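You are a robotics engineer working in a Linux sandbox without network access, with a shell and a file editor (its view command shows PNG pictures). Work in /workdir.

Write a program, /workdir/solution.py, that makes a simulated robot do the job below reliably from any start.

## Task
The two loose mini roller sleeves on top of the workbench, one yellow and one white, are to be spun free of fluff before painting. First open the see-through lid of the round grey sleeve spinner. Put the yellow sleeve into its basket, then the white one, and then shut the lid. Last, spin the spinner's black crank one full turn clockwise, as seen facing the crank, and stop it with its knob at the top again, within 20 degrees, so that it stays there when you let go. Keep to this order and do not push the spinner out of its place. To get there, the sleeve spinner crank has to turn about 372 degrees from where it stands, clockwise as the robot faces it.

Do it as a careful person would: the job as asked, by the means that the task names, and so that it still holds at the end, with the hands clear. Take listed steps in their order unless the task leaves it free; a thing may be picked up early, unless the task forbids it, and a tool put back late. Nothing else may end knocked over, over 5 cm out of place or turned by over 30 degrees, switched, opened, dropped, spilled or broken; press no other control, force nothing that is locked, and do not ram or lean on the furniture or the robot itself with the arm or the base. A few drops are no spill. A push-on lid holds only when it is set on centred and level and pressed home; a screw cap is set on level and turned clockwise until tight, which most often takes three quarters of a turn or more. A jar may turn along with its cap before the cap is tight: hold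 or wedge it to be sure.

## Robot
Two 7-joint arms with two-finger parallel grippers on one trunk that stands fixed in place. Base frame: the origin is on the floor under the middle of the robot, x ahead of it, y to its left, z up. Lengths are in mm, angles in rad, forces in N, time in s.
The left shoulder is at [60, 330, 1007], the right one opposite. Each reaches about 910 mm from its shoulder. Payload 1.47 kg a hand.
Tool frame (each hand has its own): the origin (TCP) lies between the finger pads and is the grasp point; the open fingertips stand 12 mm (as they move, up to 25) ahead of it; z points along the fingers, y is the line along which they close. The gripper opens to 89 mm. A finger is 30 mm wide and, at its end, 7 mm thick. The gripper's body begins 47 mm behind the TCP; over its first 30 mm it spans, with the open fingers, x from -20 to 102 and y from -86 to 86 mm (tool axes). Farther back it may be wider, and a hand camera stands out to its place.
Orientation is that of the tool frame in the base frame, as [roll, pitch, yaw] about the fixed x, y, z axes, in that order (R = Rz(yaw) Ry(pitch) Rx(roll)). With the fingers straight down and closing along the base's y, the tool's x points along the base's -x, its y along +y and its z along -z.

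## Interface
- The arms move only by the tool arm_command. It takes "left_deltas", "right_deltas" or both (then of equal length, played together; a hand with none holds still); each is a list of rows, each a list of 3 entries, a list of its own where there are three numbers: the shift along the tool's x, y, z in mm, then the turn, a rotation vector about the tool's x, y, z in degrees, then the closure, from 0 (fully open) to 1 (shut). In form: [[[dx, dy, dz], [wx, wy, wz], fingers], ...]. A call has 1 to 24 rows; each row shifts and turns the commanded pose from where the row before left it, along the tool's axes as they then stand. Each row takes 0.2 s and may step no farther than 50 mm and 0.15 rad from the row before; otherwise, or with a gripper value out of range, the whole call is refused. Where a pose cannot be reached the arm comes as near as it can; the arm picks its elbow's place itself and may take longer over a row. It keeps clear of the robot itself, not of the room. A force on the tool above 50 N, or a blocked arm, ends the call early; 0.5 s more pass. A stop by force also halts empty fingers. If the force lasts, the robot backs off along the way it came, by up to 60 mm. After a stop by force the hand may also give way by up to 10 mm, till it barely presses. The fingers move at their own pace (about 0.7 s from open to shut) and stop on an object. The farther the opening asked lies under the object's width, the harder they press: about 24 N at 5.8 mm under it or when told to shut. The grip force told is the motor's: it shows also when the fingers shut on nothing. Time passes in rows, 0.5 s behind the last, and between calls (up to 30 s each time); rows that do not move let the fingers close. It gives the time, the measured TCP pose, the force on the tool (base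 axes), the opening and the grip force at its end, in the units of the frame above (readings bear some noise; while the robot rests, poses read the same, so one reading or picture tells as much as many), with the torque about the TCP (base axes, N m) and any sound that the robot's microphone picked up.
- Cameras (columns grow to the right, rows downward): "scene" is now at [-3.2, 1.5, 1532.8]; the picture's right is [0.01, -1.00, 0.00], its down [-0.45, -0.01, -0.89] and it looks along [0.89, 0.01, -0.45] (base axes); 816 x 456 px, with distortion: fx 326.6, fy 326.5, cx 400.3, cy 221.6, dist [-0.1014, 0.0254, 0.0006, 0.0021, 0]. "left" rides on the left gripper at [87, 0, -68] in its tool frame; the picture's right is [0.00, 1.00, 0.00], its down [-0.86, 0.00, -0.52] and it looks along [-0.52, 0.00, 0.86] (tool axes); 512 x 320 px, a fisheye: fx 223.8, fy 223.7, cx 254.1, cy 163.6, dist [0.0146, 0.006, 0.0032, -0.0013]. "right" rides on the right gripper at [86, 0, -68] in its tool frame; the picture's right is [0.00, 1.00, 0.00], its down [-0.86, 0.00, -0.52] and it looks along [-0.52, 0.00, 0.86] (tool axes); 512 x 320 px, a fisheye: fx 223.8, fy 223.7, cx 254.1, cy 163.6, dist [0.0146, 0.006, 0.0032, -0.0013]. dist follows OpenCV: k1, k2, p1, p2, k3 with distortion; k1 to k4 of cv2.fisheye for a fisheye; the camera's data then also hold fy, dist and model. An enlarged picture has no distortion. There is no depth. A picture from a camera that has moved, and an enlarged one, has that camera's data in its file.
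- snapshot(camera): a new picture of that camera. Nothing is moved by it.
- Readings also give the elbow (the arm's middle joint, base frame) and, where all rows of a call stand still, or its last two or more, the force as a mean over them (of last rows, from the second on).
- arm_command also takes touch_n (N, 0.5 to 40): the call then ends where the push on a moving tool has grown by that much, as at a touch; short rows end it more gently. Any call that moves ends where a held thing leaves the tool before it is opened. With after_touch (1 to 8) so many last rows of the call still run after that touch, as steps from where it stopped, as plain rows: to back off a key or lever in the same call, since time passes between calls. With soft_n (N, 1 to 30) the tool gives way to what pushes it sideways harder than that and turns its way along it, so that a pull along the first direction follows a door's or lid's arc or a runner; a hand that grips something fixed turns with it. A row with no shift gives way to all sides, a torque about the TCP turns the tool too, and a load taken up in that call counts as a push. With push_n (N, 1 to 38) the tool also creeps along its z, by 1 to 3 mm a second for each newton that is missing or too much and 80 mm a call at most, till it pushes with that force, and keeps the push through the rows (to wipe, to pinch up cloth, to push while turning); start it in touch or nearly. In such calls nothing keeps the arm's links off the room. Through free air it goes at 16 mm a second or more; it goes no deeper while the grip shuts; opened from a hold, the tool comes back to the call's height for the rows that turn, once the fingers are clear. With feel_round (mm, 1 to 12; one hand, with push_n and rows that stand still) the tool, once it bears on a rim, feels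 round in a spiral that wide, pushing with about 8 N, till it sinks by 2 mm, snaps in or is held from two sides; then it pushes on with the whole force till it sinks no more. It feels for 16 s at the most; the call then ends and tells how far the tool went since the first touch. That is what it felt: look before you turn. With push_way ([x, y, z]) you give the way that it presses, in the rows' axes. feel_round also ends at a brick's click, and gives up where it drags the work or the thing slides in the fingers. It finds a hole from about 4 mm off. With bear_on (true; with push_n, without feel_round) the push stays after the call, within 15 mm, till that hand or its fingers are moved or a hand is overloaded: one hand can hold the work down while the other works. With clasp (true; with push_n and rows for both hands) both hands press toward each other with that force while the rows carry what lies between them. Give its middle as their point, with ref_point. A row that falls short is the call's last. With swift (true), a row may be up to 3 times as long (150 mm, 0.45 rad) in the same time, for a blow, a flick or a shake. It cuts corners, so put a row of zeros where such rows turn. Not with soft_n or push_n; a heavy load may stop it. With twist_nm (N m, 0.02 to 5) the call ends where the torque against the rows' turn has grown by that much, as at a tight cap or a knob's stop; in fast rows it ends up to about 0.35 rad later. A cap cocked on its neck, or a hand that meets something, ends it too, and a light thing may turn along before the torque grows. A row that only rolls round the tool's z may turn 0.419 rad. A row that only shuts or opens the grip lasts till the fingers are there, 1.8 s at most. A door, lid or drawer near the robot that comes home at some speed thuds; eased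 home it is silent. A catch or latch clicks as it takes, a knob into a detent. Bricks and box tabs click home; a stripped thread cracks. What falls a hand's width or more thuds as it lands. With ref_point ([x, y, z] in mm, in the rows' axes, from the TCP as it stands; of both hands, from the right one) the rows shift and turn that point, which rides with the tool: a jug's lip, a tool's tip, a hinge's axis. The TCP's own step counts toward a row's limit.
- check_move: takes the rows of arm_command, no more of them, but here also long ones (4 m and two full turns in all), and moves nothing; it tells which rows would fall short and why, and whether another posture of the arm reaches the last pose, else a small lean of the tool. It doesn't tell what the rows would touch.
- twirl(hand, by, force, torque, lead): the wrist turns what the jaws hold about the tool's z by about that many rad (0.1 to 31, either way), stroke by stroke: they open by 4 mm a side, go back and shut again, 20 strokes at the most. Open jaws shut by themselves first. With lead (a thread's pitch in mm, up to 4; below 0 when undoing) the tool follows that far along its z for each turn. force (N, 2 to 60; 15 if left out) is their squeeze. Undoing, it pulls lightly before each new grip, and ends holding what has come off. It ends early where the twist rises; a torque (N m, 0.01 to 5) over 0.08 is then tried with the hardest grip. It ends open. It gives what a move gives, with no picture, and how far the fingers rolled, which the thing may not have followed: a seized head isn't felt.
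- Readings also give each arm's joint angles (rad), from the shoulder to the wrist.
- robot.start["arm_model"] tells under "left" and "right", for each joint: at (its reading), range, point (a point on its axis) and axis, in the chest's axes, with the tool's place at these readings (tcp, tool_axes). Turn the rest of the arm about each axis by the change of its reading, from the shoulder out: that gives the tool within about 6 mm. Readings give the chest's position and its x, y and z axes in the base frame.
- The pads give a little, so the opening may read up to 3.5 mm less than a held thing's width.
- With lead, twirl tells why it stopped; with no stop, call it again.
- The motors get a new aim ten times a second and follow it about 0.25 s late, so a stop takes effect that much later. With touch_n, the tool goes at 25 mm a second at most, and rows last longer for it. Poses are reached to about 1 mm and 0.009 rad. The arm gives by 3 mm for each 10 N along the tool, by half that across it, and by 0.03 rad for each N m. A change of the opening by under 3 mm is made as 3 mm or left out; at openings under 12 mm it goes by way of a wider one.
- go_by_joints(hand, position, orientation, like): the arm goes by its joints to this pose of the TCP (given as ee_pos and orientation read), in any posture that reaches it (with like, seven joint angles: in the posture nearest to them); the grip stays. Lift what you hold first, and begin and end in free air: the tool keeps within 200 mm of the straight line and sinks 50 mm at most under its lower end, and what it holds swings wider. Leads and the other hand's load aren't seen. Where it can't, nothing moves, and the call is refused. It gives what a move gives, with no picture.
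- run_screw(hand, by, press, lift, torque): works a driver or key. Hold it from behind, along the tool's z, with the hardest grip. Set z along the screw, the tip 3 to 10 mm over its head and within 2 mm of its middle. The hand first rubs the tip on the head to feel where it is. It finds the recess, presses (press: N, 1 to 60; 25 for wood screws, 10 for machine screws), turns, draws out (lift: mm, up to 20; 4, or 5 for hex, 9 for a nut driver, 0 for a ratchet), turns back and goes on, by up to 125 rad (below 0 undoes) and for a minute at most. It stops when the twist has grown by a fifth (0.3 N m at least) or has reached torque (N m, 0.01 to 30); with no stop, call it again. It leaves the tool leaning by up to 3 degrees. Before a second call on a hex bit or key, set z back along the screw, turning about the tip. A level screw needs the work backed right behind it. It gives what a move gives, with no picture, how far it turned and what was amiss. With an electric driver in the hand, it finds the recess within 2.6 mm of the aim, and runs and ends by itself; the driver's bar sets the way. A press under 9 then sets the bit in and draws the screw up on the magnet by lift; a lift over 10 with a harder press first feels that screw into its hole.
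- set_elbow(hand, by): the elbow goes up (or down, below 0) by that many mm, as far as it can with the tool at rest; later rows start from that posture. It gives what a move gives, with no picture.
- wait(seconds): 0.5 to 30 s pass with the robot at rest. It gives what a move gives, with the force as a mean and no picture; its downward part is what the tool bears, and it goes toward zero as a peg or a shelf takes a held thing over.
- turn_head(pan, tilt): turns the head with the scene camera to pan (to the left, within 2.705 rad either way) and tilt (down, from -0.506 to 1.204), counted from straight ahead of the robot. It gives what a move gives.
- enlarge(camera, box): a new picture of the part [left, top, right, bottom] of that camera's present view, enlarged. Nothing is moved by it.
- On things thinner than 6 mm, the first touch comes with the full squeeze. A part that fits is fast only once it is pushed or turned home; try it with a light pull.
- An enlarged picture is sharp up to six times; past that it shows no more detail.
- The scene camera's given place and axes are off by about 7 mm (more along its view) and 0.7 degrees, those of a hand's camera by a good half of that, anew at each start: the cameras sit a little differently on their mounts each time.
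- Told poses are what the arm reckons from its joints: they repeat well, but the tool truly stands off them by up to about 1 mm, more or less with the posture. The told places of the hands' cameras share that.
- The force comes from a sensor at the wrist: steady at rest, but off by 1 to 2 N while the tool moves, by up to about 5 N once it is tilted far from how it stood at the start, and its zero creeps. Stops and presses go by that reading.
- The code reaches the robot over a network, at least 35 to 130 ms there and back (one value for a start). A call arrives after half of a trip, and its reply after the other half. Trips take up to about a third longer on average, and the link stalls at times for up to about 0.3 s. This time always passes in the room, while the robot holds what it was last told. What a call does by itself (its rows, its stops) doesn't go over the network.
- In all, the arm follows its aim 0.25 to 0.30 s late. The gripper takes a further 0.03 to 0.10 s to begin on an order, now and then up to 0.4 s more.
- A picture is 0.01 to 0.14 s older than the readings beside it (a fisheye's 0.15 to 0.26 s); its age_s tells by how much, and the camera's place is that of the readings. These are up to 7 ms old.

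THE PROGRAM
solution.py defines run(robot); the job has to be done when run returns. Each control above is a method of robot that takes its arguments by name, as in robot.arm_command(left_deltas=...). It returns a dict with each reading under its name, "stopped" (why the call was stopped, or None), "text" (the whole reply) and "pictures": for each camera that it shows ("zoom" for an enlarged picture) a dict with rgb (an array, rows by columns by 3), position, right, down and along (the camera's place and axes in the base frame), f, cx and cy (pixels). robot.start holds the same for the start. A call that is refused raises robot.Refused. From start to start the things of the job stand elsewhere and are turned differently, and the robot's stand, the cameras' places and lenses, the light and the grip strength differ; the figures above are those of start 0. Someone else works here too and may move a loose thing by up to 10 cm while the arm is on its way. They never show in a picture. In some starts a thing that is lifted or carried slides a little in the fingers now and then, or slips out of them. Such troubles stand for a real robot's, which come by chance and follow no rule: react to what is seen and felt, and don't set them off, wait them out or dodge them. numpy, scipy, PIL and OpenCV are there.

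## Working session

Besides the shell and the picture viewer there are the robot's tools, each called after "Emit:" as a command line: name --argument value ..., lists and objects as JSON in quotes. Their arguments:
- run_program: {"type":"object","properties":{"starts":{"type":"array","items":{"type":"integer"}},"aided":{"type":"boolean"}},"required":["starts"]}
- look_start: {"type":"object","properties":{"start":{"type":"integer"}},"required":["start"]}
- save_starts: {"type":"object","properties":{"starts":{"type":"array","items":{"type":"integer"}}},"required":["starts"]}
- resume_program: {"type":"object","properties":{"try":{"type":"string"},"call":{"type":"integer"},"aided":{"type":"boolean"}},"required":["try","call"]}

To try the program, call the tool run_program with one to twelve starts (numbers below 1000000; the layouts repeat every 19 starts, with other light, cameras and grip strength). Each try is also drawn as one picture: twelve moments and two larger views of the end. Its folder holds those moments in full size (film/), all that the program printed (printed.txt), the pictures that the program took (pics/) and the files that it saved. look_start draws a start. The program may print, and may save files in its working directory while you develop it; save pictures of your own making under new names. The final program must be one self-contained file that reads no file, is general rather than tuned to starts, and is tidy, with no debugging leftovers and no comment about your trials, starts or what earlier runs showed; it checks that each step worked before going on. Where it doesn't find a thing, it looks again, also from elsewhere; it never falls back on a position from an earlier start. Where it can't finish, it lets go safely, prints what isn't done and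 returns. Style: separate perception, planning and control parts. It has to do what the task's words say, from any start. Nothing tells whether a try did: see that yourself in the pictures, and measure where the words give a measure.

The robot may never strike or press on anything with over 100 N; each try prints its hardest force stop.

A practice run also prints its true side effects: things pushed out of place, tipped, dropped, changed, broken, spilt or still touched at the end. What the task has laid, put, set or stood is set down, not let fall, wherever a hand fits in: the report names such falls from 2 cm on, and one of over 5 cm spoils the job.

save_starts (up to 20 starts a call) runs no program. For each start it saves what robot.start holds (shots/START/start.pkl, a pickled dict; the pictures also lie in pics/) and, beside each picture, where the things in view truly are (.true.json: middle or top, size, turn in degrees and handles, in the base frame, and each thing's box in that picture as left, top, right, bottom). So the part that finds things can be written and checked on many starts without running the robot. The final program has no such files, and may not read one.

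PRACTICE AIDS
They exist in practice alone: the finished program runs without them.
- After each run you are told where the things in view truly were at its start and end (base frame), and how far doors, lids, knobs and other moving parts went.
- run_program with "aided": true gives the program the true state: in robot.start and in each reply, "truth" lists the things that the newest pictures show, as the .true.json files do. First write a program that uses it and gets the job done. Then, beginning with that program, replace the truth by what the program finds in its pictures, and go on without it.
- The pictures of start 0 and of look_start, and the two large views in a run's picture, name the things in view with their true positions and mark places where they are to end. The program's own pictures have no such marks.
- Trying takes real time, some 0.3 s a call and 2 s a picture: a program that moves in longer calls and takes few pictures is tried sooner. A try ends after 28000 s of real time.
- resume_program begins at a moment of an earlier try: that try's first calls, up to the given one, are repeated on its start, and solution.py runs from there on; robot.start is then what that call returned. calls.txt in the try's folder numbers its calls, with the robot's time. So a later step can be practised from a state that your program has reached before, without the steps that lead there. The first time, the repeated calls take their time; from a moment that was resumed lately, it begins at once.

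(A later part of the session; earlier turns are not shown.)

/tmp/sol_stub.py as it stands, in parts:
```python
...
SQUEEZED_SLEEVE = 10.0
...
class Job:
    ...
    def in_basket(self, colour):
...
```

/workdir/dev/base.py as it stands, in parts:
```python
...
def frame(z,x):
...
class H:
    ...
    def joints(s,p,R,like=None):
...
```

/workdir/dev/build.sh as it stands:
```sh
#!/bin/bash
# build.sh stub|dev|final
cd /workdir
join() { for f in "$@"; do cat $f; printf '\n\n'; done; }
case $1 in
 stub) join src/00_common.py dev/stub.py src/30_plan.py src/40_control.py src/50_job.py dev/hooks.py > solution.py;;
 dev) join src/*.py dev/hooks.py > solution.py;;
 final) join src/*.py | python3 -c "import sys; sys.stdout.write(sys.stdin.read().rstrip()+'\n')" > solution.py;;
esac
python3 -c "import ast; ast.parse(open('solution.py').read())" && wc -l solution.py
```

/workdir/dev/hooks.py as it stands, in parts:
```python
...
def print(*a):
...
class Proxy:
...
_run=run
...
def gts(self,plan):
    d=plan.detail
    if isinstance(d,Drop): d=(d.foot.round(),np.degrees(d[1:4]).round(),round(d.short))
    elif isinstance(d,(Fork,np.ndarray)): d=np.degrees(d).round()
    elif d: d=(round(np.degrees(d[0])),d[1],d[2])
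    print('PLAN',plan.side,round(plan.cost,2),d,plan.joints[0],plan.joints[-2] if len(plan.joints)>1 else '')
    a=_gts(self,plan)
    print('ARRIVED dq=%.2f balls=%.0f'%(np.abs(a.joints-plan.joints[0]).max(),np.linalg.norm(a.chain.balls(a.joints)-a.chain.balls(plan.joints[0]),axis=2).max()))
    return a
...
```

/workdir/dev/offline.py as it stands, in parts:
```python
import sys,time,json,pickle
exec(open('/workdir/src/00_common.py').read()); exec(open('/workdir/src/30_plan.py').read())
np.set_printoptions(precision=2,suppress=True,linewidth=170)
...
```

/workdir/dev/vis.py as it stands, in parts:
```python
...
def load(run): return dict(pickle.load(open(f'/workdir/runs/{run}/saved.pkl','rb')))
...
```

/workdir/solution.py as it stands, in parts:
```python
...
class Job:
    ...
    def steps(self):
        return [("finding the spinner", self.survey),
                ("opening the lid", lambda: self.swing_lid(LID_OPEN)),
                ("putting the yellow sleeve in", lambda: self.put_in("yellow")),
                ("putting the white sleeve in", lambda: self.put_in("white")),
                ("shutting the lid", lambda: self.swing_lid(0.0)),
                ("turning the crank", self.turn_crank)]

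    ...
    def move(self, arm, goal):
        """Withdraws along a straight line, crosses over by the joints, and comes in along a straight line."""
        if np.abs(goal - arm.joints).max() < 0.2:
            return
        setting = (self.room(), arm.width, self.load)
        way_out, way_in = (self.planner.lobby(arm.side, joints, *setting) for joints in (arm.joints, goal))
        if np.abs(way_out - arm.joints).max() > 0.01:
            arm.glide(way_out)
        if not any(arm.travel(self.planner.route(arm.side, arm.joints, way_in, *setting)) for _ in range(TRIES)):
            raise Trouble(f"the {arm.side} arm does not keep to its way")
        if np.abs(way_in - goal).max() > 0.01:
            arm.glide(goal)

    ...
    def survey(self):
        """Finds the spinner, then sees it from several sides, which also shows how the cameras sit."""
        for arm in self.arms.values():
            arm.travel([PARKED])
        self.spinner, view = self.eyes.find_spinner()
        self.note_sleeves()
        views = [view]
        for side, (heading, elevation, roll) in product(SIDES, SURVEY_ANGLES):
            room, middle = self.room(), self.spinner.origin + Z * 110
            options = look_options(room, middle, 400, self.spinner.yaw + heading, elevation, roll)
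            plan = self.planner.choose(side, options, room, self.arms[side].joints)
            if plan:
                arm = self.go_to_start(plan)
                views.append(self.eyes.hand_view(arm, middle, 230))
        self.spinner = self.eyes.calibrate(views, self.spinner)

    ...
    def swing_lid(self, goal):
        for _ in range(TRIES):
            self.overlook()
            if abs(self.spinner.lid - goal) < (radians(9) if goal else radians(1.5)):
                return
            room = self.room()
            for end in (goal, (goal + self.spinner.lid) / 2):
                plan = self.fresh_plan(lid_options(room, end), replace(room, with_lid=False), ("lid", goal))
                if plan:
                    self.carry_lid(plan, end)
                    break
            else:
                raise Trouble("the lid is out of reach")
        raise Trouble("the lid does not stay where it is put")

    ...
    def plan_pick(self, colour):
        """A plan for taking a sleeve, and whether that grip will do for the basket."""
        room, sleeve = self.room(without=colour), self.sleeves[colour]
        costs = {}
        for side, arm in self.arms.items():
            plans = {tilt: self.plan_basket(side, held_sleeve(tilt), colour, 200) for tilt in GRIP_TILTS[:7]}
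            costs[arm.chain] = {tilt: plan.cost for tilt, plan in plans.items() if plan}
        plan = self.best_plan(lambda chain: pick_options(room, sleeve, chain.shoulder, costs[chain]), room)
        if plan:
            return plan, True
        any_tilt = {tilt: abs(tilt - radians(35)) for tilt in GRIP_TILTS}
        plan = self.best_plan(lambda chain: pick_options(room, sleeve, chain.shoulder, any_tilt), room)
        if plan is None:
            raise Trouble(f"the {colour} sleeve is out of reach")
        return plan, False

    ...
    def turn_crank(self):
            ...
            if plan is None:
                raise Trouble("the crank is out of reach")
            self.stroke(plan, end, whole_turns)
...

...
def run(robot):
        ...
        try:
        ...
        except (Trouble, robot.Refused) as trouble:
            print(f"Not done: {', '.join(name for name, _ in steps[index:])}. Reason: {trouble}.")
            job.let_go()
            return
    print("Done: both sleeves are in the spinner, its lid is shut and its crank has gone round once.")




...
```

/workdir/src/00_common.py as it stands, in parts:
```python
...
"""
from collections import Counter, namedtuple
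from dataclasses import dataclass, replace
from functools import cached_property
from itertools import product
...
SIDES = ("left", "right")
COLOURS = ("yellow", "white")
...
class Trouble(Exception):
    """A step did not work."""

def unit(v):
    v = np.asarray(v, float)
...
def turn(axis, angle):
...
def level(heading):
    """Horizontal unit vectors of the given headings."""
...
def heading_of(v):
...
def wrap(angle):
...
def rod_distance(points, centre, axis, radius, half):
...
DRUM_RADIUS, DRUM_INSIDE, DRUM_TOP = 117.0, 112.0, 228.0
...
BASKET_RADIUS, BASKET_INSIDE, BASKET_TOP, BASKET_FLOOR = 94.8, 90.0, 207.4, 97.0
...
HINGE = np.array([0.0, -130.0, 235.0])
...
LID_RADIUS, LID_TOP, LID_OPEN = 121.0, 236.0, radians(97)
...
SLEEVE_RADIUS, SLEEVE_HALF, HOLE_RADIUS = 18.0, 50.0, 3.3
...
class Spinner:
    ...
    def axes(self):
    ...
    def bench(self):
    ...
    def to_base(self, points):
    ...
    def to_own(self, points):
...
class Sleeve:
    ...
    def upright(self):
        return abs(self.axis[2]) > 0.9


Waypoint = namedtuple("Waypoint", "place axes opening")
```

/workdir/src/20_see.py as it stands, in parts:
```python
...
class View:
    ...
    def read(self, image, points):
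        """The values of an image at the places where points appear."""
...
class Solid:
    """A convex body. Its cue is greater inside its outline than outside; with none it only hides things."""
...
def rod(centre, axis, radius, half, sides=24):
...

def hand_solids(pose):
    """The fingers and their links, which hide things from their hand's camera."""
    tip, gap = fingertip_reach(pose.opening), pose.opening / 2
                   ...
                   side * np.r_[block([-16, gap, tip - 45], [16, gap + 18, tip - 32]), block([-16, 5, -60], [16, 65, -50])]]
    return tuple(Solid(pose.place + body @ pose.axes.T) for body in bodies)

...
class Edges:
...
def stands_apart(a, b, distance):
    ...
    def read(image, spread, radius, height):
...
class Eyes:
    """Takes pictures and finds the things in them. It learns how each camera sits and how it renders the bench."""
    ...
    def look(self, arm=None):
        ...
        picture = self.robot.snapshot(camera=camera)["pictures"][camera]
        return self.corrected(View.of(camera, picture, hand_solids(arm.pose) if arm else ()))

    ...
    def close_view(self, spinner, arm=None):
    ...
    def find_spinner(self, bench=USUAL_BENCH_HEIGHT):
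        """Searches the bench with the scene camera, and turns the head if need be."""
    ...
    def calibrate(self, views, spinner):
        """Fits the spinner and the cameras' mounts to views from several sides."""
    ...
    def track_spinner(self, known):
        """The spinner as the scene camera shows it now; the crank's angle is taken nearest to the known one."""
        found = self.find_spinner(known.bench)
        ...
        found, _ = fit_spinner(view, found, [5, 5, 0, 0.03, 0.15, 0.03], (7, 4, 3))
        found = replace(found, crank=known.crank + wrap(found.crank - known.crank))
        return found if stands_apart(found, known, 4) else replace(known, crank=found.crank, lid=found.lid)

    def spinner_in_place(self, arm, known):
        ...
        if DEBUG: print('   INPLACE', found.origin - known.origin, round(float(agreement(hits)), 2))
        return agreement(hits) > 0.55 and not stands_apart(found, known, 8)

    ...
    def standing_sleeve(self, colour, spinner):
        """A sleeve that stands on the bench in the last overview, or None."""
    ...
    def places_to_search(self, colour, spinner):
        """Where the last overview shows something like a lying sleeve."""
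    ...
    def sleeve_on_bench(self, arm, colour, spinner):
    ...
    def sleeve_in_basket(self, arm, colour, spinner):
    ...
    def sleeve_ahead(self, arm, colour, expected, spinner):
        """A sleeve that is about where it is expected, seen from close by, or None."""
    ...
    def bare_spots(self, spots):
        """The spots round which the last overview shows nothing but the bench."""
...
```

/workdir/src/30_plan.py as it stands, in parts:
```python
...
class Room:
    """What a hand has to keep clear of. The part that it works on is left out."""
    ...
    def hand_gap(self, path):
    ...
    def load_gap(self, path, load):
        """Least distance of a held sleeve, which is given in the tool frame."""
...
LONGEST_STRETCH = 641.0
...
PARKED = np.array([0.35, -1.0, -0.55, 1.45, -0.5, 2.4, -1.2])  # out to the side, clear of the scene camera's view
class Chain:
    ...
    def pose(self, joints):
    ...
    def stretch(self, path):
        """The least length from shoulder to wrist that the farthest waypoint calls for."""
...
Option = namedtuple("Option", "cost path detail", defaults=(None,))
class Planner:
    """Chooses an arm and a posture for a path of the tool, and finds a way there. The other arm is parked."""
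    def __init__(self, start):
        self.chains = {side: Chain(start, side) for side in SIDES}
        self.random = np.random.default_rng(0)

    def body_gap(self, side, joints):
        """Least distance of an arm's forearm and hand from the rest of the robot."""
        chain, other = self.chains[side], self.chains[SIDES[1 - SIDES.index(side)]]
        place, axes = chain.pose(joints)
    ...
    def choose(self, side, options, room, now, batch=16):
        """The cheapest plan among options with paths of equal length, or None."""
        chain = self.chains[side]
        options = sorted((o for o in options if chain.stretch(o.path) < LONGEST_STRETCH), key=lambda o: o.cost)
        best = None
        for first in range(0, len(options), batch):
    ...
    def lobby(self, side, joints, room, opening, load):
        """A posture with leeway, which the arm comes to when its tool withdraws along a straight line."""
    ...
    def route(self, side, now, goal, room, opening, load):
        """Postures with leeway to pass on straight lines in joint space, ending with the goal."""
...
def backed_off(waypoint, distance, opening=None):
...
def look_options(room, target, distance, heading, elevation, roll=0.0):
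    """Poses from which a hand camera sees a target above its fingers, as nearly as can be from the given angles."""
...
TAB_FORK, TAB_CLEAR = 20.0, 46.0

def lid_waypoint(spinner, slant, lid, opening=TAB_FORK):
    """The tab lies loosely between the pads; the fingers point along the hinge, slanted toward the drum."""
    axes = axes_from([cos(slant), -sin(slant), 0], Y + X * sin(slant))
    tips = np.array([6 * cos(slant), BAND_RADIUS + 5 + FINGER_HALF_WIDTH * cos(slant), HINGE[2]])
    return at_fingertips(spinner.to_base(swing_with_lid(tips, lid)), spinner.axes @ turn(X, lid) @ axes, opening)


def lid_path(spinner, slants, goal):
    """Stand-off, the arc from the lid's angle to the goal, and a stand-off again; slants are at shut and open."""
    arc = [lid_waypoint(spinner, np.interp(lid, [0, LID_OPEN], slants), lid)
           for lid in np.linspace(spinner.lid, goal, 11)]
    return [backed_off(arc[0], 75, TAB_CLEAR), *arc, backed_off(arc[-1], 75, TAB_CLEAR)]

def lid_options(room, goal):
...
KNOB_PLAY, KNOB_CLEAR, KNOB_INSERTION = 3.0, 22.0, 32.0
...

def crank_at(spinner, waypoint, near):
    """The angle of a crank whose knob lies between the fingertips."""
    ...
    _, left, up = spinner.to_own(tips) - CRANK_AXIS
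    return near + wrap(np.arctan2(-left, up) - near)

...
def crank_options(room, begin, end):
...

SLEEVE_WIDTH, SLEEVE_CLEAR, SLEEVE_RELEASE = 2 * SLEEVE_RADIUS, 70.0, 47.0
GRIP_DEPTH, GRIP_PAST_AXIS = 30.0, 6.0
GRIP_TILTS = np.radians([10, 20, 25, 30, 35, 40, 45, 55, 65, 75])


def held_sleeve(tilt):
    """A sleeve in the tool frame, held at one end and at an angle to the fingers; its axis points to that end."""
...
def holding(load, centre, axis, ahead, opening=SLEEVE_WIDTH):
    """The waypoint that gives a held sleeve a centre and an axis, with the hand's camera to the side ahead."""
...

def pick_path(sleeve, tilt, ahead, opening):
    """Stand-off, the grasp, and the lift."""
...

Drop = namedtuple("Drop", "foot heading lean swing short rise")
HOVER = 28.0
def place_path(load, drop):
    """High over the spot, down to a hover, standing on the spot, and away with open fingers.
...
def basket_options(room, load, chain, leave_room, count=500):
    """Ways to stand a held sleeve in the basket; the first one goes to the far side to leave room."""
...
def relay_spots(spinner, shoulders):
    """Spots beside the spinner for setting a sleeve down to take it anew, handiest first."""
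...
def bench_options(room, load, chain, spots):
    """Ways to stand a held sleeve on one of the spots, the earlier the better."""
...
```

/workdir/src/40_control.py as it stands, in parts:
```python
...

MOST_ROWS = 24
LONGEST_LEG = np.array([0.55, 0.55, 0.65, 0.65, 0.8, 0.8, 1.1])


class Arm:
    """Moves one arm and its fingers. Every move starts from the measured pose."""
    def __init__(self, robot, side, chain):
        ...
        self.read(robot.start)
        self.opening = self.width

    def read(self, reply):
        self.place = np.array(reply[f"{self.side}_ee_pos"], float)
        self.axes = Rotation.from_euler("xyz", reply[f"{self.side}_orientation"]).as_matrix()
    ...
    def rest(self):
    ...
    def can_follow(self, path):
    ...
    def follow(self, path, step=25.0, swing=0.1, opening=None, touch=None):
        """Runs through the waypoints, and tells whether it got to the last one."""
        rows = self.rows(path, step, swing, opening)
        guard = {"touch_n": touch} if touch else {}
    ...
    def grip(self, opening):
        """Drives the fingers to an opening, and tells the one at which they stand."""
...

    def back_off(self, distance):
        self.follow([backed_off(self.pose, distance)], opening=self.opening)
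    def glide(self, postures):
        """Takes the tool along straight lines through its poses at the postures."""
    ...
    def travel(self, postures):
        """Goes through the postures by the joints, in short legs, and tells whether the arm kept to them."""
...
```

```bash
cd /workdir && sed -n 262,292p src/30_plan.py; cat dev/data.py; cat dev/why.py; ls runs | tail -30; ls dev
```

```text
        best = int(np.argmin(cost))
        option = options[owner[best]]
        return Plan(cost[best], side, option.path, tracks[best], option.detail)

    def free_gap(self, side, joints, room, opening, load):
        """Least distance of arm, hand and load from the room and the robot, for each posture."""
        chain = self.chains[side]
        place, axes = chain.pose(joints)
        gaps = [(room.distance(chain.balls(joints)) - chain.ball_radii).min(1), self.body_gap(side, joints) + 15,
                room.gap(place, axes, hand_balls(opening), HAND_BALLS[:, 3])]
        if load is not None:
            gaps.append(room.gap(place, axes, *sleeve_balls(load)))
        return np.minimum.reduce(gaps)

    def leeway(self, side, joints, room, opening, load):
        """The gap that is left, high over the bench, if a move by the joints strays as far as it may."""
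        place = self.chains[side].pose(joints)[0]
        return np.minimum.reduce([self.free_gap(side, joints, replace(room, headroom=HEADROOM), opening, load),
                                  room.distance(place[:, None] + STRAYS).min(1), place[:, 0] - HINDMOST])

    def lobby(self, side, joints, room, opening, load):
        """A posture with leeway, which the arm comes to when its tool withdraws along a straight line."""
        chain = self.chains[side]
        place, axes = chain.pose(joints)
        ways = np.array([Z] + [level(heading) * cos(rise) + Z * sin(rise)
                               for heading, rise in product(np.arange(12) * pi / 6, (0.2, 0.6, 1.1))])
        joints = np.tile(joints, (len(ways), 1))
        first_gap = self.free_gap(side, joints[:1], room, opening, load)[0]
        best = (np.inf, joints[0])
        for distance in range(0, 450, 20):
            joints, fit = chain.solve(place + ways * distance, axes, joints, 6)
import glob, json, os, sys, time, pickle
import numpy as np, cv2
np.set_printoptions(precision=2,suppress=True,linewidth=190)
for f in sorted(glob.glob('/workdir/src/[0-3]*.py')): exec(compile(open(f).read(),f,'exec'))
sys.path.insert(0,'/workdir/dev')
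from vis import montage
class Rec:
    def __init__(s,e,f):
        s.__dict__.update(e); s.file=f; s.cam=e['kw']['camera']; s.zoom=e['call']=='enlarge'
    @property
    def pic(s):
        p=json.load(open(s.file[:-4]+'.json')); p['rgb']=cv2.imread(s.file)[...,::-1].copy(); return p
def true_spinner(truth,old):
    c=[t for t in truth if t['name'].endswith('crank')]; l=[t for t in truth if t['name'].endswith('spinner lid')]
    sp=old
    if c:
        c=c[0]; yaw=np.round(heading_of(c['axis'])/(pi/4))*pi/4
        sp=Spinner(np.array(c['pivot'])-turn(Z,yaw)@[-130,20,75],yaw,radians(c['now']-180),old.lid if old else 0)
    if l and sp: sp=replace(sp,lid=radians(l[0]['now']))
    return sp
def records(run):
    d=f'/workdir/runs/{run}'; L=json.load(open(d+'/log.json'))
    F=[f for f in sorted(glob.glob(d+'/pics/*.png')) if not os.path.basename(f).startswith('000')]
    R=[Rec(e,f) for e,f in zip(L,F)]; sp=None; sl=[]
    for r in R:
        assert ('zoom' in r.file)==r.zoom,(run,r.n,r.file)
        sp=r.sp=true_spinner(r.truth or [],sp)
        r.seen=[t for t in r.truth or [] if t['name'].endswith('sleeve')]
        if len(r.seen)==2: sl=[np.array(t['centre'],float) for t in r.seen]
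        elif len(r.seen)==1 and sl:
            sl=list(sl); c=np.array(r.seen[0]['centre'],float); sl[int(np.argmin([np.linalg.norm(c-x) for x in sl]))]=c
        r.sl=sl; r.run=run
    return R
RUNS=[os.path.basename(d) for d in sorted(glob.glob('/workdir/runs/01[2356]_*'))]
def arm_pose(r):
    s=r.state; return Waypoint(np.array(s[r.cam+'_ee_pos']),Rotation.from_euler('xyz',s[r.cam+'_orientation']).as_matrix(),s[r.cam+'_grip_width'])
def mkview(r): return View.of(r.cam,r.pic,() if r.cam=='scene' else hand_solids(arm_pose(r)))
def bench_pts(sp): return sp.to_base([(x,y,0) for x in range(-200,100,10) for y in list(range(-330,-170,10))+list(range(170,400,10))])
def overlay(view,solids,reach=4,scale=1,blink=False):
    im=cv2.resize(view.lens['rgb'],None,fx=scale,fy=scale,interpolation=cv2.INTER_CUBIC)
    def dot(P,c,r=1):
        for u,v in (view.project(P)+.5)*scale-.5:
            if abs(u)+abs(v)<1e4: cv2.circle(im,(int(u*16),int(v*16)),r*16,c,-1,cv2.LINE_AA,4)
    for s in solids:
        if s.cue:
            e=Edges(view,s,solids,reach); P=e.blend@s.corners; h=e.hits()
            dot(P[h],(0,255,0)); dot(P[~h&e.found],(255,0,255)); dot(P[~e.found],(255,0,0))
    if blink:
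        for b in view.blinkers: dot(trace(view,b.corners)[0]@b.corners,(0,255,255))
    return im
CAMS=['scene','left','right']
SPREAD=np.r_[30,30,30,.1,.2,.02,[4,4,8,.007,.007,.005],[3.5,3.5,4.5,.007,.007,.005]*2]
def calib(run,R=None,verbose=False):
    R=R or records(run)
    r0=[r for r in R if r.cam=='scene' and not r.zoom][0]
    sp,c0=search_spinner(mkview(r0),grid(np.array([0,0,880.]),1200,8))
    V=[[r for r in R if r.zoom and 'find_spinner' in r.who][0]]+[r for r in R if r.zoom and ('hand_view<survey' in r.who)]
    views=[mkview(r) for r in V]
    col={c:bench_colour([v for v in views if v.camera==c],sp.origin) for c in CAMS}
    views=[v.balanced(col[v.camera]) for v in views]
    pic=lambda ch:([v.remounted(ch[6+6*CAMS.index(v.camera):][:6]) for v in views],spinner_solids(changed_spinner(sp,ch)))
    ch,hits=fit_outlines(pic,SPREAD,(24,18,12,8,5,3,3)); sp=changed_spinner(sp,ch); T=r0.sp
    if verbose: print(run,(sp.origin-T.origin).round(1),np.degrees([sp.yaw-T.yaw,wrap(sp.crank-T.crank),sp.lid-T.lid]).round(1),[round(float(agreement(h)),2) for h in hits],[c.round() for c in col.values()])
    M=dict(zip(CAMS,ch[6:].reshape(3,6)))
    return sp,(lambda r:mkview(r).remounted(M[r.cam]).balanced(col[r.cam]))
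exec(open('/workdir/dev/offline.py').read().split("if __name__")[0])
def why(P,side,path,room,n=400):
    ch=P.chains[side]; rng=np.random.default_rng(1)
    for i,w in enumerate(path):
        q=rng.uniform(ch.low,ch.high,(n,7))*0.8
        q,ok=ch.solve(w.place[None],w.axes[None],q,60,0.2); q=q[ok]
        if not len(q): print(i,'unreach',ch.stretch([w]).round()); continue
        b=ch.balls(q); m=np.minimum(q-ch.low,ch.high-q).min(1); g=(room.distance(b)-ch.ball_radii).min(1); bg=P.body_gap(side,q); c=P.posture_cost(side,q,room)
        k=np.argmin(c) if np.isfinite(c).any() else np.argmax(np.minimum(np.minimum(g,bg),m*100))
        print(i,'n',len(q),'fit',np.isfinite(c).sum(),'best',q[k],'m %.2f g %.0f bg %.0f c %.2f'%(m[k],g[k],bg[k],c[k]),'elbow',b[k,0].round())
def setup(s):
    st=pickle.load(open(f'/workdir/shots/{s}/start.pkl','rb')); P=Planner(st); sp,sl=truth(s); return P,sp,sl
003_start0
004_start0
005_start0
006_start0
007_start0
008_start0
009_start0
010_start0
011_start0
012_start0
012_start13
012_start18
012_start2
013_start1
013_start10
013_start13
013_start14
013_start3
013_start7
014_start0
015_start13
015_start4
015_start5
015_start6
015_start8
016_start11
016_start12
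016_start13
016_start15
016_start9
base.py
build.sh
c1.py
c2.py
c3.py
c4.py
c5.py
c6.py
data.py
dims.py
drift.py
e1.py
hooks.py
kin.py
l1.py
l2.py
offline.py
stub.py
vis.py
why.py
```

```bash
cd /workdir && cat > src/50_job.py <<'EOF'
# ======================================================================================================
# The job
# ======================================================================================================

MOST_ATTEMPTS, MOST_TROUBLES, MOST_ROUTES = 14, 5, 5
SURVEY_ANGLES = np.radians([(-35, 55, -45), (35, 55, 45), (0, 35, 0)])
SEARCH_PLACES = [(-60, 300, 0), (200, 280, 0), (-220, 0, 0), (-60, -300, 0), (-60, 560, 0), (260, 0, 0), (200, -280, 0)]
FULL_TURN, CRANK_TOLERANCE = 2 * pi, radians(10)
OPEN_TOLERANCE, SHUT_TOLERANCE = radians(9), radians(1.5)


class Job:
    """Each step is an attempt that looks first. It tells that its step is done, or else works toward that."""

    def __init__(self, robot):
        self.robot = robot
        self.planner = Planner(robot.start)
        self.arms = {side: Arm(robot, side, self.planner.chains[side]) for side in SIDES}
        self.eyes = Eyes(robot)
        self.spinner = None
        self.on_bench, self.in_basket = {}, {}  # sleeves by colour; those in the basket in the spinner's frame
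        self.carried = set()
        self.crank_near = 0.0

    def steps(self):
        return [("finding the spinner", self.survey),
                ("opening the lid", partial(self.swing_lid, LID_OPEN)),
                ("putting the yellow sleeve in", partial(self.put_in, "yellow")),
                ("putting the white sleeve in", partial(self.put_in, "white")),
                ("shutting the lid", partial(self.swing_lid, 0.0)),
                ("turning the crank", self.turn_crank)]

    def persist(self, attempt):
        self.planner.tried.clear()
        troubles = 0
        for _ in range(MOST_ATTEMPTS):
            try:
                if attempt():
                    return
            except (Trouble, self.robot.Refused):
                troubles += 1
                if troubles == MOST_TROUBLES:
                    raise
        raise Trouble("the attempts did not lead to it")

    def let_go(self):
        """Stands a held sleeve on the bench, opens the hands and takes them out of the way."""
        for arm in self.arms.values():
            with suppress(Trouble, self.robot.Refused):
                if arm.holds():
                    self.stand(arm, self.plan_bench(arm, arm.load))
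            with suppress(Trouble, self.robot.Refused):
                arm.release(max(arm.width, SLEEVE_RELEASE))
                if self.spinner:
                    self.move(arm, PARKED)

    # ---- getting about

    def room(self, without=None):
        sleeves = [sleeve for colour, sleeve in self.on_bench.items() if colour != without]
        sleeves += [sleeve.seen_from(self.spinner.origin, self.spinner.axes) for sleeve in self.in_basket.values()]
        return Room(self.spinner, tuple(sleeves))

    def best_plan(self, options_for, room, sides=SIDES):
        """The cheapest plan of one of the arms, or None; options_for gives the options of an arm."""
        plans = [self.planner.choose(side, options_for(self.arms[side]), room, self.arms[side].joints) for side in sides]
        return min(filter(None, plans), key=lambda plan: plan.cost, default=None)

    def move(self, arm, goal):
        """Withdraws along a straight line, crosses over by the joints, and comes in along a straight line."""
        if np.abs(goal - arm.joints).max() < 0.2:
            return
        setting = (self.room(), arm.width, arm.load)
        way_out, way_in = (self.planner.lobby(arm.side, joints, *setting) for joints in (arm.joints, goal))
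        if np.abs(way_out - arm.joints).max() > 0.01:
            arm.glide(way_out)
        if not any(arm.travel(self.planner.route(arm.side, arm.joints, way_in, *setting)) for _ in range(MOST_ROUTES)):
            raise Trouble(f"the {arm.side} arm does not keep to its way")
        if np.abs(way_in - goal).max() > 0.01:
            arm.glide(goal)

    def go_to_start(self, plan):
        """Parks the other arm and takes the plan's arm to the plan's first waypoint."""
        self.planner.tried.append(plan.path[-1].place)
        arm = self.arms[plan.side]
        self.move(self.arms[other_side(plan.side)], PARKED)
        self.move(arm, plan.joints[0])
        arm.follow(plan.path[:1])
        return arm

    # ---- looking

    def look_from(self, target, distance, angles, sides=SIDES):
        """Brings a hand's camera to face a target, and gives its arm, or None if none gets there."""
        room = self.room()
        options = look_options(room, target, distance, *angles)
        plan = self.best_plan(lambda arm: options, room, sides)
        return plan and self.go_to_start(plan)

    def survey(self):
        """Finds the spinner, then sees it from several sides, which also shows how the cameras sit."""
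        for arm in self.arms.values():
            self.move(arm, PARKED) if self.spinner else arm.travel([PARKED])
        self.spinner = self.eyes.find_spinner()
        self.note_standing_sleeves()
        views = [self.eyes.close_view(self.spinner)]
        for side, angles in product(SIDES, SURVEY_ANGLES + X * self.spinner.yaw):
            arm = self.look_from(self.spinner.origin + Z * 110, 400, angles, [side])
            if arm:
                views.append(self.eyes.close_view(self.spinner, arm))
        self.spinner = self.eyes.calibrate(views, self.spinner)
        return True

    def note_standing_sleeves(self):
        """Gives the colours that were seen. The other sleeves stay in the way where they were seen last."""
        found = {c: self.eyes.standing_sleeve(c, self.spinner) for c in COLOURS if c not in self.in_basket}
        found = {colour: sleeve for colour, sleeve in found.items() if sleeve}
        self.on_bench.update(found)
        return set(found)

    def overlook(self):
        """Clears the view and takes stock with the scene camera. Gives the colours that stand on the bench."""
        for arm in self.arms.values():
            self.move(arm, PARKED)
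        self.spinner = self.eyes.track_spinner(self.spinner)
        return self.note_standing_sleeves()

    def note_in_basket(self, arm, colour):
        sleeve = self.eyes.sleeve_in_basket(arm, colour, self.spinner)
        if sleeve:
            self.in_basket[colour] = sleeve.seen_in(self.spinner.origin, self.spinner.axes)
            self.on_bench.pop(colour, None)
        return sleeve is not None

    def search(self, colour):
        """Looks from above with a hand's camera for a sleeve that the scene camera does not show."""
        def look_down_on(target, distance):
            return self.look_from(target, distance, (heading_of(target), radians(70), 0.0))

        if colour in self.carried:
            arm = look_down_on(self.spinner.origin + Z * BASKET_FLOOR, 330)
            if arm and self.note_in_basket(arm, colour):
                return
        last_seen = [self.on_bench[colour].centre] if colour in self.on_bench else []
        for target in (*last_seen, *self.eyes.places_to_search(colour, self.spinner),
                       *self.spinner.to_base(SEARCH_PLACES)):
            arm = look_down_on(target, 360)
            sleeve = arm and self.eyes.sleeve_on_bench(arm, colour, self.spinner)
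            if sleeve:
                self.on_bench[colour] = sleeve
                return
        raise Trouble(f"the {colour} sleeve is nowhere to be seen")

    # ---- the lid

    def lid_is_at(self, goal):
        return abs(self.spinner.lid - goal) < (OPEN_TOLERANCE if goal else SHUT_TOLERANCE)

    def swing_lid(self, goal):
        self.overlook()
        if self.lid_is_at(goal):
            return True
        room = self.room()
        options = lid_options(room, goal)
        plan = self.best_plan(lambda arm: options, replace(room, with_lid=False))
        if plan is None:
            raise Trouble("the lid is out of reach")
        arm = self.go_to_start(plan)
        stand_off, first, *arc, _ = plan.path
        if not (self.eyes.spinner_in_place(arm, self.spinner) and arm.can_follow([stand_off, first, *arc])):
            return False
        if arm.follow([first._replace(opening=TAB_CLEAR)], touch=8):
            arm.grip(TAB_FORK)
            if arm.follow(arc, step=15, swing=0.06) and goal == 0:
                arm.follow([lid_waypoint(self.spinner, plan.detail, radians(-2.5))], step=2, touch=5)
                arm.follow(arc[-1:])
            self.spinner = replace(self.spinner, lid=lid_at(self.spinner, arm.pose))
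        arm.grip(TAB_CLEAR)
        arm.back_off(75)
        return False

    # ---- the sleeves

    def put_in(self, colour):
        if colour in self.in_basket:
            return True
        arm = next((arm for arm in self.arms.values() if arm.holds()), None)
        standing = self.overlook()
        if arm is None:
            if not self.lid_is_at(LID_OPEN):
                self.swing_lid(LID_OPEN)
                return False
            if colour not in standing:
                self.search(colour)
            if colour in self.in_basket:
                return True
            arm = self.pick(colour)
        if arm is None:
            return False
        plan = self.plan_basket(arm, arm.load)
        if plan:
            return self.stand(arm, plan) and self.note_in_basket(arm, colour)
        plan = self.plan_bench(arm, arm.load)
        if self.stand(arm, plan):
            self.on_bench[colour] = Sleeve(plan.detail.foot + Z * SLEEVE_HALF, Z)
        return False

    def plan_basket(self, arm, load, count=500):
        room = self.room()
        return self.best_plan(lambda _: basket_options(room, load, arm.chain, not self.in_basket, count), room, [arm.side])

    def plan_bench(self, arm, load):
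        room = self.room()
        shoulders = np.array([chain.shoulder for chain in self.planner.chains.values()])
        spots = self.eyes.bare_spots(relay_spots(self.spinner, shoulders))
        return self.best_plan(lambda _: bench_options(room, load, arm.chain, spots), room, [arm.side])

    def plan_pick(self, colour):
        """A plan for a grip that does for the basket, else for one that does for standing the sleeve elsewhere."""
        room, sleeve = self.room(without=colour), self.on_bench[colour]
        for tilts, plan_next in ((BASKET_TILTS, partial(self.plan_basket, count=200)), (BENCH_TILTS, self.plan_bench)):
            def options_for(arm):
                options = []
                for tilt in tilts:
                    picks = pick_options(room, sleeve, arm.chain, tilt)
                    onward = picks and plan_next(arm, held_sleeve(tilt))
                    if onward:
                        options += [pick._replace(cost=pick.cost + onward.cost) for pick in picks]
                return options

            plan = self.best_plan(options_for, room)
            if plan:
                return plan
        raise Trouble(f"the {colour} sleeve is out of reach")

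    def pick(self, colour):
        """Closes in on a sleeve, with a look at each stop, and lifts it. Gives the arm that holds it, or None."""
        plan = self.plan_pick(colour)
        arm, grasp = self.go_to_start(plan), plan.detail
        for stop in (1, 2, 2):
            sleeve = self.eyes.sleeve_ahead(arm, colour, grasp.sleeve, self.spinner)
            if sleeve is None:
                break
            grasp = grasp._replace(sleeve=sleeve)
            if not arm.follow([pick_path(grasp)[stop]], step=15, touch=8):
                break
        else:
            arm.load = held_sleeve(grasp.tilt)
            if arm.holds():
                self.carried.add(colour)
                del self.on_bench[colour]
                arm.follow(pick_path(grasp)[3:], step=15)
                return arm if arm.holds() else None
        arm.follow([plan.path[0]._replace(opening=arm.opening)])
        return None

    def stand(self, arm, plan):
        """Lowers the held sleeve till it is felt to stand, lets go and withdraws. Tells whether it came to that."""
        if plan is None:
            raise Trouble("there is no place to stand the sleeve")
        self.go_to_start(plan)
        if not (arm.holds() and self.eyes.spinner_in_place(arm, self.spinner)):
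            return False
        *descent, down = plan.path[:6]
        if arm.follow(descent[1:], step=15, touch=6):
            arm.follow([down._replace(place=down.place - Z * HOVER)], step=2, touch=3)
        stands = arm.stopped and np.linalg.norm(arm.place - down.place) < GRIP_DEPTH + 5
        if not (arm.holds() and stands):
            arm.follow([w._replace(opening=arm.opening) for w in descent[::-1] if w.place[2] > arm.place[2]], step=15)
            return False
        arm.release(SLEEVE_RELEASE)
        arm.follow([backed_off(arm.pose, distance, SLEEVE_RELEASE) for distance in (40, 120)], step=15)
        return True

    # ---- the crank

    def turn_crank(self):
        """Turns the crank by half a turn at a time, as it rests only at the bottom and at the top."""
        self.overlook()
        if self.spinner.lid > 2 * SHUT_TOLERANCE:
            raise Trouble("the lid has come open")
        begin = self.crank_near + wrap(self.spinner.crank - self.crank_near)
        if abs(FULL_TURN - begin) < CRANK_TOLERANCE:
            return True
        end = min(pi * np.floor(begin / pi + 1.3), FULL_TURN)
        whole_turns = FULL_TURN * np.floor((begin + end) / 2 / FULL_TURN)
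        room = self.room()
        options = crank_options(room, begin - whole_turns, end - whole_turns)
        plan = self.best_plan(lambda arm: options, room)
        if plan is None:
            raise Trouble("the crank is out of reach")
        arm = self.go_to_start(plan)
        stand_off, first, *arc, _ = plan.path
        if not (self.eyes.spinner_in_place(arm, self.spinner) and arm.can_follow([stand_off, first, *arc])):
            return False
        if arm.follow([first._replace(opening=stand_off.opening)], touch=8):
            self.crank_near = (begin + end) / 2
            arm.grip(first.opening)
            if arm.follow(arc[:-1], step=6, swing=0.12, touch=14):
                arm.follow(arc[-1:], step=2, touch=14)
            arm.rest()
            self.spinner = replace(self.spinner, crank=crank_at(self.spinner, arm.pose))
        arm.grip(arm.opening + KNOB_CLEAR)
        arm.back_off(85)
        return False


def run(robot):
    job = Job(robot)
    steps = job.steps()
    for index, (_, attempt) in enumerate(steps):
        try:
            job.persist(attempt)
        except (Trouble, robot.Refused) as trouble:
            job.let_go()
            print(f"Not done: {', '.join(name for name, _ in steps[index:])}. Reason: {trouble}.")
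            return
    print("Done: both sleeves are in the spinner, its lid is shut and its crank has gone round once.")
EOF
python3 - <<'EOF'
import re
def sub(path, old, new, count=1):
    s=open(path).read(); assert s.count(old)>=1,(path,old); 
    if count==1: assert s.count(old)==1,(path,old,s.count(old))
    open(path,'w').write(s.replace(old,new))
c='src/00_common.py'
sub(c,'from collections import Counter, namedtuple\n','from collections import namedtuple\nfrom contextlib import suppress\n')
sub(c,'from functools import cached_property','from functools import cached_property, partial')
sub(c,'''def unit(v):''','''def other_side(side):
    return SIDES[1 - SIDES.index(side)]


def unit(v):''')
sub(c,'''        return abs(self.axis[2]) > 0.9
''','''        return abs(self.axis[2]) > 0.9

    def out_of(self, origin, axes):
        """From the frame with this origin and these axes to the base frame."""
        return Sleeve(origin + axes @ self.centre, axes @ self.axis)

    def into(self, origin, axes):
        return Sleeve((self.centre - origin) @ axes, self.axis @ axes)
''')
j='src/50_job.py'
sub(j,'sleeve.seen_from(','sleeve.out_of('); sub(j,'sleeve.seen_in(','sleeve.into(')
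s='src/20_see.py'
sub(s,'''def hand_solids(pose):
    """The fingers and their links, which hide things from their hand's camera."""''','''def hand_solids(pose, load=None):
    """The fingers, their links and their load, which hide things from their hand's camera."""''')
sub(s,'''    return tuple(Solid(pose.place + body''','''    if load:
        bodies.append(rod(load.centre, load.axis, SLEEVE_RADIUS + 5, SLEEVE_HALF + 10))
    return tuple(Solid(pose.place + body''')
sub(s,'hand_solids(arm.pose) if arm','hand_solids(arm.pose, arm.load) if arm')
sub(s,'''        """The spinner as the scene camera shows it now; the crank's angle is taken nearest to the known one."""''','''        """The spinner as the scene camera shows it now. Its known place, which is more exact, holds till it moves."""''')
sub(s,'''        found = replace(found, crank=known.crank + wrap(found.crank - known.crank))
''','')
sub(s,'not stands_apart(found, known, 8)','not stands_apart(found, known, 10)')
p='src/30_plan.py'
sub(p,'self.chains[SIDES[1 - SIDES.index(side)]]','self.chains[other_side(side)]')
sub(p,'''        self.random = np.random.default_rng(0)

    def body_gap''','''        self.random = np.random.default_rng(0)
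        self.tried = []  # where the paths that were tried for the present step end

    def body_gap''')
sub(p,'''        """The cheapest plan among options with paths of equal length, or None."""
        chain = self.chains[side]
        options = sorted((o for o in options if chain.stretch(o.path) < LONGEST_STRETCH), key=lambda o: o.cost)
''','''        """The cheapest plan among options with paths of equal length, or None. What was tried costs more."""
        def staleness(path):
            return sum(np.exp(-np.linalg.norm(path[-1].place - place) / 25) for place in self.tried)

        options = sorted((o._replace(cost=o.cost + staleness(o.path)) for o in options
                          if self.chains[side].stretch(o.path) < LONGEST_STRETCH), key=lambda o: o.cost)
''')
sub(p,'''def lid_path(spinner, slants, goal):
    """Stand-off, the arc from the lid's angle to the goal, and a stand-off again; slants are at shut and open."""
    arc = [lid_waypoint(spinner, np.interp(lid, [0, LID_OPEN], slants), lid)
           for lid in np.linspace(spinner.lid, goal, 11)]
''','''def lid_at(spinner, waypoint):
    """The angle of a lid whose tab lies between the pads."""
    _, left, up = spinner.to_own(waypoint.place) - HINGE
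    return np.arctan2(up, left)


def lid_path(spinner, slants, goal):
    """Stand-off, the arc from the lid's angle to the goal, and a stand-off again."""
    arc = [lid_waypoint(spinner, slants, lid) for lid in np.linspace(spinner.lid, goal, 11)]
''')
sub(p,'''def lid_waypoint(spinner, slant, lid, opening=TAB_FORK):
    """The tab lies loosely between the pads; the fingers point along the hinge, slanted toward the drum."""
''','''def lid_waypoint(spinner, slants, lid):
    """The tab lies loosely between the pads.

    The fingers point along the hinge, but slanted toward the drum by the two angles when shut and when open.
    """
    slant = np.interp(lid, [0, LID_OPEN], slants)
''')
sub(p,'spinner.axes @ turn(X, lid) @ axes, opening)','spinner.axes @ turn(X, lid) @ axes, TAB_FORK)')
sub(p,'def crank_at(spinner, waypoint, near):','def crank_at(spinner, waypoint):')
sub(p,'return near + wrap(np.arctan2(-left, up) - near)','return np.arctan2(-left, up)')
sub(p,'''GRIP_TILTS = np.radians([10, 20, 25, 30, 35, 40, 45, 55, 65, 75])
''','''BASKET_TILTS, BENCH_TILTS = np.radians([10, 20, 25, 30, 35, 40, 45]), np.radians([-50, 20, 35, 45, 55, 65, 75])
Grasp = namedtuple("Grasp", "sleeve tilt ahead opening")
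''')
a=open(p).read(); i=a.index('def pick_path('); k=a.index('Drop = namedtuple')
a=a[:i]+'''def pick_path(grasp):
    """Two stand-offs, the fingers round the sleeve, and the lift."""
    around = holding(held_sleeve(grasp.tilt), grasp.sleeve.centre, grasp.sleeve.axis, grasp.ahead, grasp.opening)
    lifted = Waypoint(around.place + Z * 60 - unit(around.axes[:, 2] * [1, 1, 0]) * 25, around.axes, SLEEVE_WIDTH)
    return [backed_off(around, 95), backed_off(around, 45), around, lifted]


def pick_options(room, sleeve, chain, tilt):
    """Ways to take a sleeve, which is not among the room's, with the fingers at an angle to it."""
    bearing = heading_of(sleeve.centre - chain.shoulder)
    if sleeve.upright:
        stances = [(sleeve, level(bearing + s) * np.sign(tilt), abs(s) / 2) for s in np.radians(np.arange(-90, 91, 15))]
    else:
        stances = [(replace(sleeve, axis=end * sleeve.axis), -Z * np.sign(tilt), 0.0) for end in (-1, 1)]
    options = []
    for (stance, ahead, cost), opening in product(stances, (SLEEVE_CLEAR, 54.0)):
        grasp = Grasp(stance, tilt, ahead, opening)
        path = pick_path(grasp)
        gap = min(room.hand_gap([*path, path[2]._replace(opening=SLEEVE_WIDTH)]), room.load_gap(path[3:], held_sleeve(tilt)))
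        if gap > 2.5 and chain.stretch(path) < LONGEST_STRETCH:
            options.append(Option(cost + max(25 - gap, 0) / 20 + (SLEEVE_CLEAR - opening) / 50, path, grasp))
    return options


'''+a[k:]
open(p,'w').write(a)
k='src/40_control.py'
sub(k,'''        self.opening = self.width

''','''        self.opening = self.width
        self.load = None  # the held sleeve, in the tool frame

''')
sub(k,'''        """Runs through the waypoints, and tells whether it got to the last one."""
''','''        """Runs through the waypoints, and tells whether it got to the last one. A load stays gripped."""
        opening = 0.0 if self.load else opening
''')
sub(k,'''    def back_off(''','''    def release(self, opening):
        self.load = None
        self.grip(opening)

    def holds(self):
        """Feels whether the load is between the fingers; they open if it is not."""
        if self.load and self.grip(0.0) < SQUEEZED_SLEEVE:
            self.release(SLEEVE_CLEAR - 16)
        return self.load is not None

    def back_off(''')
sub(k,'MOST_ROWS = 24\n','MOST_ROWS = 24\nSQUEEZED_SLEEVE = 10.0\n')
sub(k,'SLEEVE_CLEAR - 16','SLEEVE_RELEASE')
EOF
grep -n "wrap(" src/*.py | head; sed -n '/^def basket_options/,/^def relay_spots/p' src/30_plan.py | head -5
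```

```text
src/00_common.py:63:def wrap(angle):
src/20_see.py:282:    return np.linalg.norm(a.origin - b.origin) > distance or abs(wrap(a.yaw - b.yaw) * KNOB_END) > distance
src/50_job.py:282:        begin = self.crank_near + wrap(self.spinner.crank - self.crank_near)
def basket_options(room, load, chain, leave_room, count=500):
    """Ways to stand a held sleeve in the basket; the first one goes to the far side to leave room."""
    random = np.random.default_rng(0)
    bearing = heading_of(room.spinner.origin - chain.shoulder)
    options = []
```

```bash
cd /workdir && python3 - <<'EOF'
def sub(path, old, new):
    s=open(path).read(); assert s.count(old)==1,(path,old,s.count(old))
    open(path,'w').write(s.replace(old,new))
p='src/30_plan.py'
a=open(p).read(); i=a.index('def basket_options('); k=a.index('def relay_spots')
a=a[:i]+'''def basket_options(room, load, chain, leave_room, count):
    """Ways to stand a held sleeve in the basket; the first one goes to the far side to leave room."""
    random = np.random.default_rng(0)
    bearing = heading_of(room.spinner.origin - chain.shoulder)
    others, room = room.sleeves, replace(room, sleeves=tuple(s for s in room.sleeves if s.upright))
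    options = []
    for _ in range(count):
        forward = random.uniform(20, 36) if leave_room else random.uniform(-44, 44)
        sideways = random.normal(0, 5 if leave_room else random.choice([12, 30]))
        foot = room.spinner.origin + level(bearing) * forward + level(bearing + pi / 2) * sideways + Z * BASKET_FLOOR
        swerve = random.normal(0, 0.2)
        lean = random.choice([0, 0, radians(random.uniform(-9, 9))])
        drop = Drop(foot, bearing + swerve, lean, radians(random.choice([0, 0, 10, 20, 30])), random.uniform(0, 45),
                    DRUM_TOP - BASKET_FLOOR + 35)
        path = place_path(load, drop)
        stretch = chain.stretch(path)
        if stretch > LONGEST_STRETCH:
            continue
        gap = min(room.hand_gap(path), room.load_gap(path[:5], load))
        if gap > 4:
            elbow_room = min((rod_distance(foot + Z * SLEEVE_RADIUS, s.centre, s.axis, SLEEVE_WIDTH, SLEEVE_HALF + SLEEVE_RADIUS)
                              for s in others), default=np.inf)
            cost = (max(16 - gap, 0) / 6 + 4 * abs(lean) + 0.4 * drop.swing + 0.3 * abs(swerve)
                    + max(stretch - 615, 0) / 80 + leave_room * max(30 - forward, 0) / 15 + max(5 - elbow_room, 0) / 4)
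            options.append(Option(cost, path, drop))
    return options


'''+a[k:]
open(p,'w').write(a)
j='src/50_job.py'
sub(j,'''            arm.follow([w._replace(opening=arm.opening) for w in descent[::-1] if w.place[2] > arm.place[2]], step=15)
''','''            passed = [waypoint for waypoint in descent[1:] if waypoint.place[2] > arm.place[2]]
            arm.follow([*passed[::-1], descent[0]], step=15, opening=arm.opening)
''')
sub(j,'arm.follow([plan.path[0]._replace(opening=arm.opening)])','arm.follow(plan.path[:1], opening=arm.opening)')
sub(j,'< GRIP_DEPTH + 5','< SLEEVE_WIDTH + 4')
sub(j,'arm.follow([first._replace(opening=TAB_CLEAR)], touch=8)','arm.follow([first], opening=TAB_CLEAR, touch=8)')
sub(j,'arm.follow([first._replace(opening=stand_off.opening)], touch=8)','arm.follow([first], opening=stand_off.opening, touch=8)')
h='dev/hooks.py'
sub(h,"    elif d: d=(round(np.degrees(d[0])),d[1],d[2])","    elif d: d=(round(np.degrees(d.tilt)),d.ahead,d.opening,d.sleeve.centre,d.sleeve.axis)")
s=open(h).read()
s=s.replace("def run(robot):\n    _run(Proxy(robot))","""DEBUG=True
def logged(cls,name,show=lambda r:r):
    f=getattr(cls,name)
    def g(self,*a,**k):
        try: r=f(self,*a,**k)
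        except Trouble as e:
            print('NOTE trouble in',name,e); raise
        print('  =',name,[x for x in a if isinstance(x,str)],show(r))
        if name in('spinner_in_place','sleeve_ahead','sleeve_in_basket','stand','pick') and not r: print('NOTE',name,[x for x in a if isinstance(x,str)],r)
        if name=='search': print('NOTE search',a)
        return r
    setattr(cls,name,g)
for n in 'find_spinner calibrate track_spinner spinner_in_place standing_sleeve sleeve_on_bench sleeve_in_basket sleeve_ahead'.split(): logged(Eyes,n)
for n in 'survey swing_lid put_in turn_crank search stand'.split(): logged(Job,n)
logged(Job,'pick',lambda r:r and r.side)
def run(robot):
    p=Proxy(robot)
    _run(p)
    print('NOTE calls',p.n,'t',p.last.get('t'),'cpu %.0f'%(time.process_time()-p.t0))""")
open(h,'w').write(s)
EOF
cat dev/offline.py; dev/build.sh dev
```

```text
import sys,time,json,pickle
exec(open('/workdir/src/00_common.py').read()); exec(open('/workdir/src/30_plan.py').read())
np.set_printoptions(precision=2,suppress=True,linewidth=170)
def truth(s):
    T=json.load(open(f'/workdir/shots/{s}/pics/000_scene.true.json'))['things']
    c=[t for t in T if t['name'].endswith('crank')][0]; yaw=heading_of(c['axis'])
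    o=np.array(c['pivot'])-turn(Z,yaw)@[-130,20,75]
    return Spinner(o,yaw,radians(-12)),[Sleeve(np.array(t['centre']),Z) for t in T if t['name'].endswith('sleeve')]
if __name__=='__main__':
  for s in map(int,sys.argv[1:]):
    st=pickle.load(open(f'/workdir/shots/{s}/start.pkl','rb')); P=Planner(st); sp,sl=truth(s); room=Room(sp,tuple(sl)); print('==',s,sp.origin)
    for side in SIDES:
        ch=P.chains[side]; now=PARKED
        t=time.time(); p=P.choose(side,lid_options(room,LID_OPEN),replace(room,with_lid=False),now)
        print(side,'lid',p and (round(p.cost,2),np.degrees(p.detail).round(),p.joints[0],p.joints[-1]),round(time.time()-t,1))
        for b,e in ((-12,360),(-12,180),(180,360)):
            t=time.time(); p=P.choose(side,crank_options(Room(sp),radians(b),radians(e)),Room(sp),now)
            print(side,'crank',b,e,p and (round(p.cost,2),np.degrees(p.detail).round(),p.joints[0],p.joints[-1]),round(time.time()-t,1))
1852 solution.py
```

Emit:
run_program --starts '[0]'

```text
start 0: the program ran to its end; ended at 574 s after 408 calls; force stops 0; side effects: none; picture: runs/017_start0/film.png
truly, at the start (base frame, mm): sleeve spinner lid middle [640.0, -89.0, 1112.0], turned to -0.0 degrees (shut 0.0, open 100.0); new mini sleeve middle [632.0, 286.0, 930.0], turned 51.0 degrees; new mini sleeve middle [665.0, 363.0, 930.0], turned 146.0 degrees; sleeve spinner crank middle [481.0, -72.0, 993.0], turned to 168.0 degrees (shut 0.0, open 360.0); sleeve spinner basket middle [640.0, -100.0, 1014.0], turned to 1008.0 degrees (shut 0.0, open 360.0)
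truly, at the end (base frame, mm): sleeve spinner lid middle [640.0, -89.0, 1112.0], turned to -0.0 degrees (shut 0.0, open 100.0); new mini sleeve middle [670.0, -92.0, 1027.0], turned 61.0 degrees; new mini sleeve middle [622.0, -104.0, 1027.0], turned -136.0 degrees; sleeve spinner crank middle [481.0, -78.0, 993.0], turned to 537.1 degrees (shut 0.0, open 360.0)
truly, parts that move: sleeve spinner lid turns from 0 (shut) to 100 (open) degrees: -0 at the start, -0 to 96.8 on the way, -0 at the end; sleeve spinner crank turns from 0 (shut) to 360 (open) degrees: 168 at the start, 167.9 to 537.1 on the way, 537.1 at the end; sleeve spinner basket turns from 0 (shut) to 360 (open) degrees: 1008 at the start, 1007.2 to 3222.6 on the way, 3222.6 at the end; sleeve spinner basket turns from 0 (shut) to 360 (open) degrees: 1008 at the start, 1007.2 to 1008 on the way, 1007.2 at the end; batten frame left screw shank slides from 0 (shut) to 12 (open) mm: 0 at the start, 0 to 0 on the way, 0 at the end; batten frame right screw shank slides from 0 (shut) to 12 (open) mm: 0 at the start, 0 to 0 on the way, 0 at the end; batten frame left screw turns from 0 (shut) to 1440 (open) degrees: -0 at the start, -0 to -0 on the way, -0 at the end; batten frame right screw turns from 0 (shut) to 1440 (open) degrees: -0 at the start, -0 to -0 on the way, -0 at the end
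160 t=209.1 cpu=23 arm_command follow<glide<move<go_to_start<gts<stand l p=[634.3, 358.7, 1151.2] F=[0.0, 0.6, -0.1] w=0.0 q=[ 0.34  0.   -0.39  1.67  0.01  1.03 -0.01] STOPPED stopped in row 5 (left hand): the held thing left the tool; the commanded pose is n
NOTE trouble in stand the left arm was stopped on its way: stopped in row 5 (left hand): the held thing left the tool; the commanded pose is now the measured one
NOTE trouble in put_in the left arm was stopped on its way: stopped in row 5 (left hand): the held thing left the tool; the commanded pose is now the measured one
NOTE sleeve_in_basket ['white'] None
NOTE search ('white',)
NOTE sleeve_ahead ['white'] None
NOTE pick ['white'] None
NOTE sleeve_in_basket ['white'] None
NOTE search ('white',)
Done: both sleeves are in the spinner, its lid is shut and its crank has gone round once.
NOTE calls 408 t 572.8 cpu 63
```

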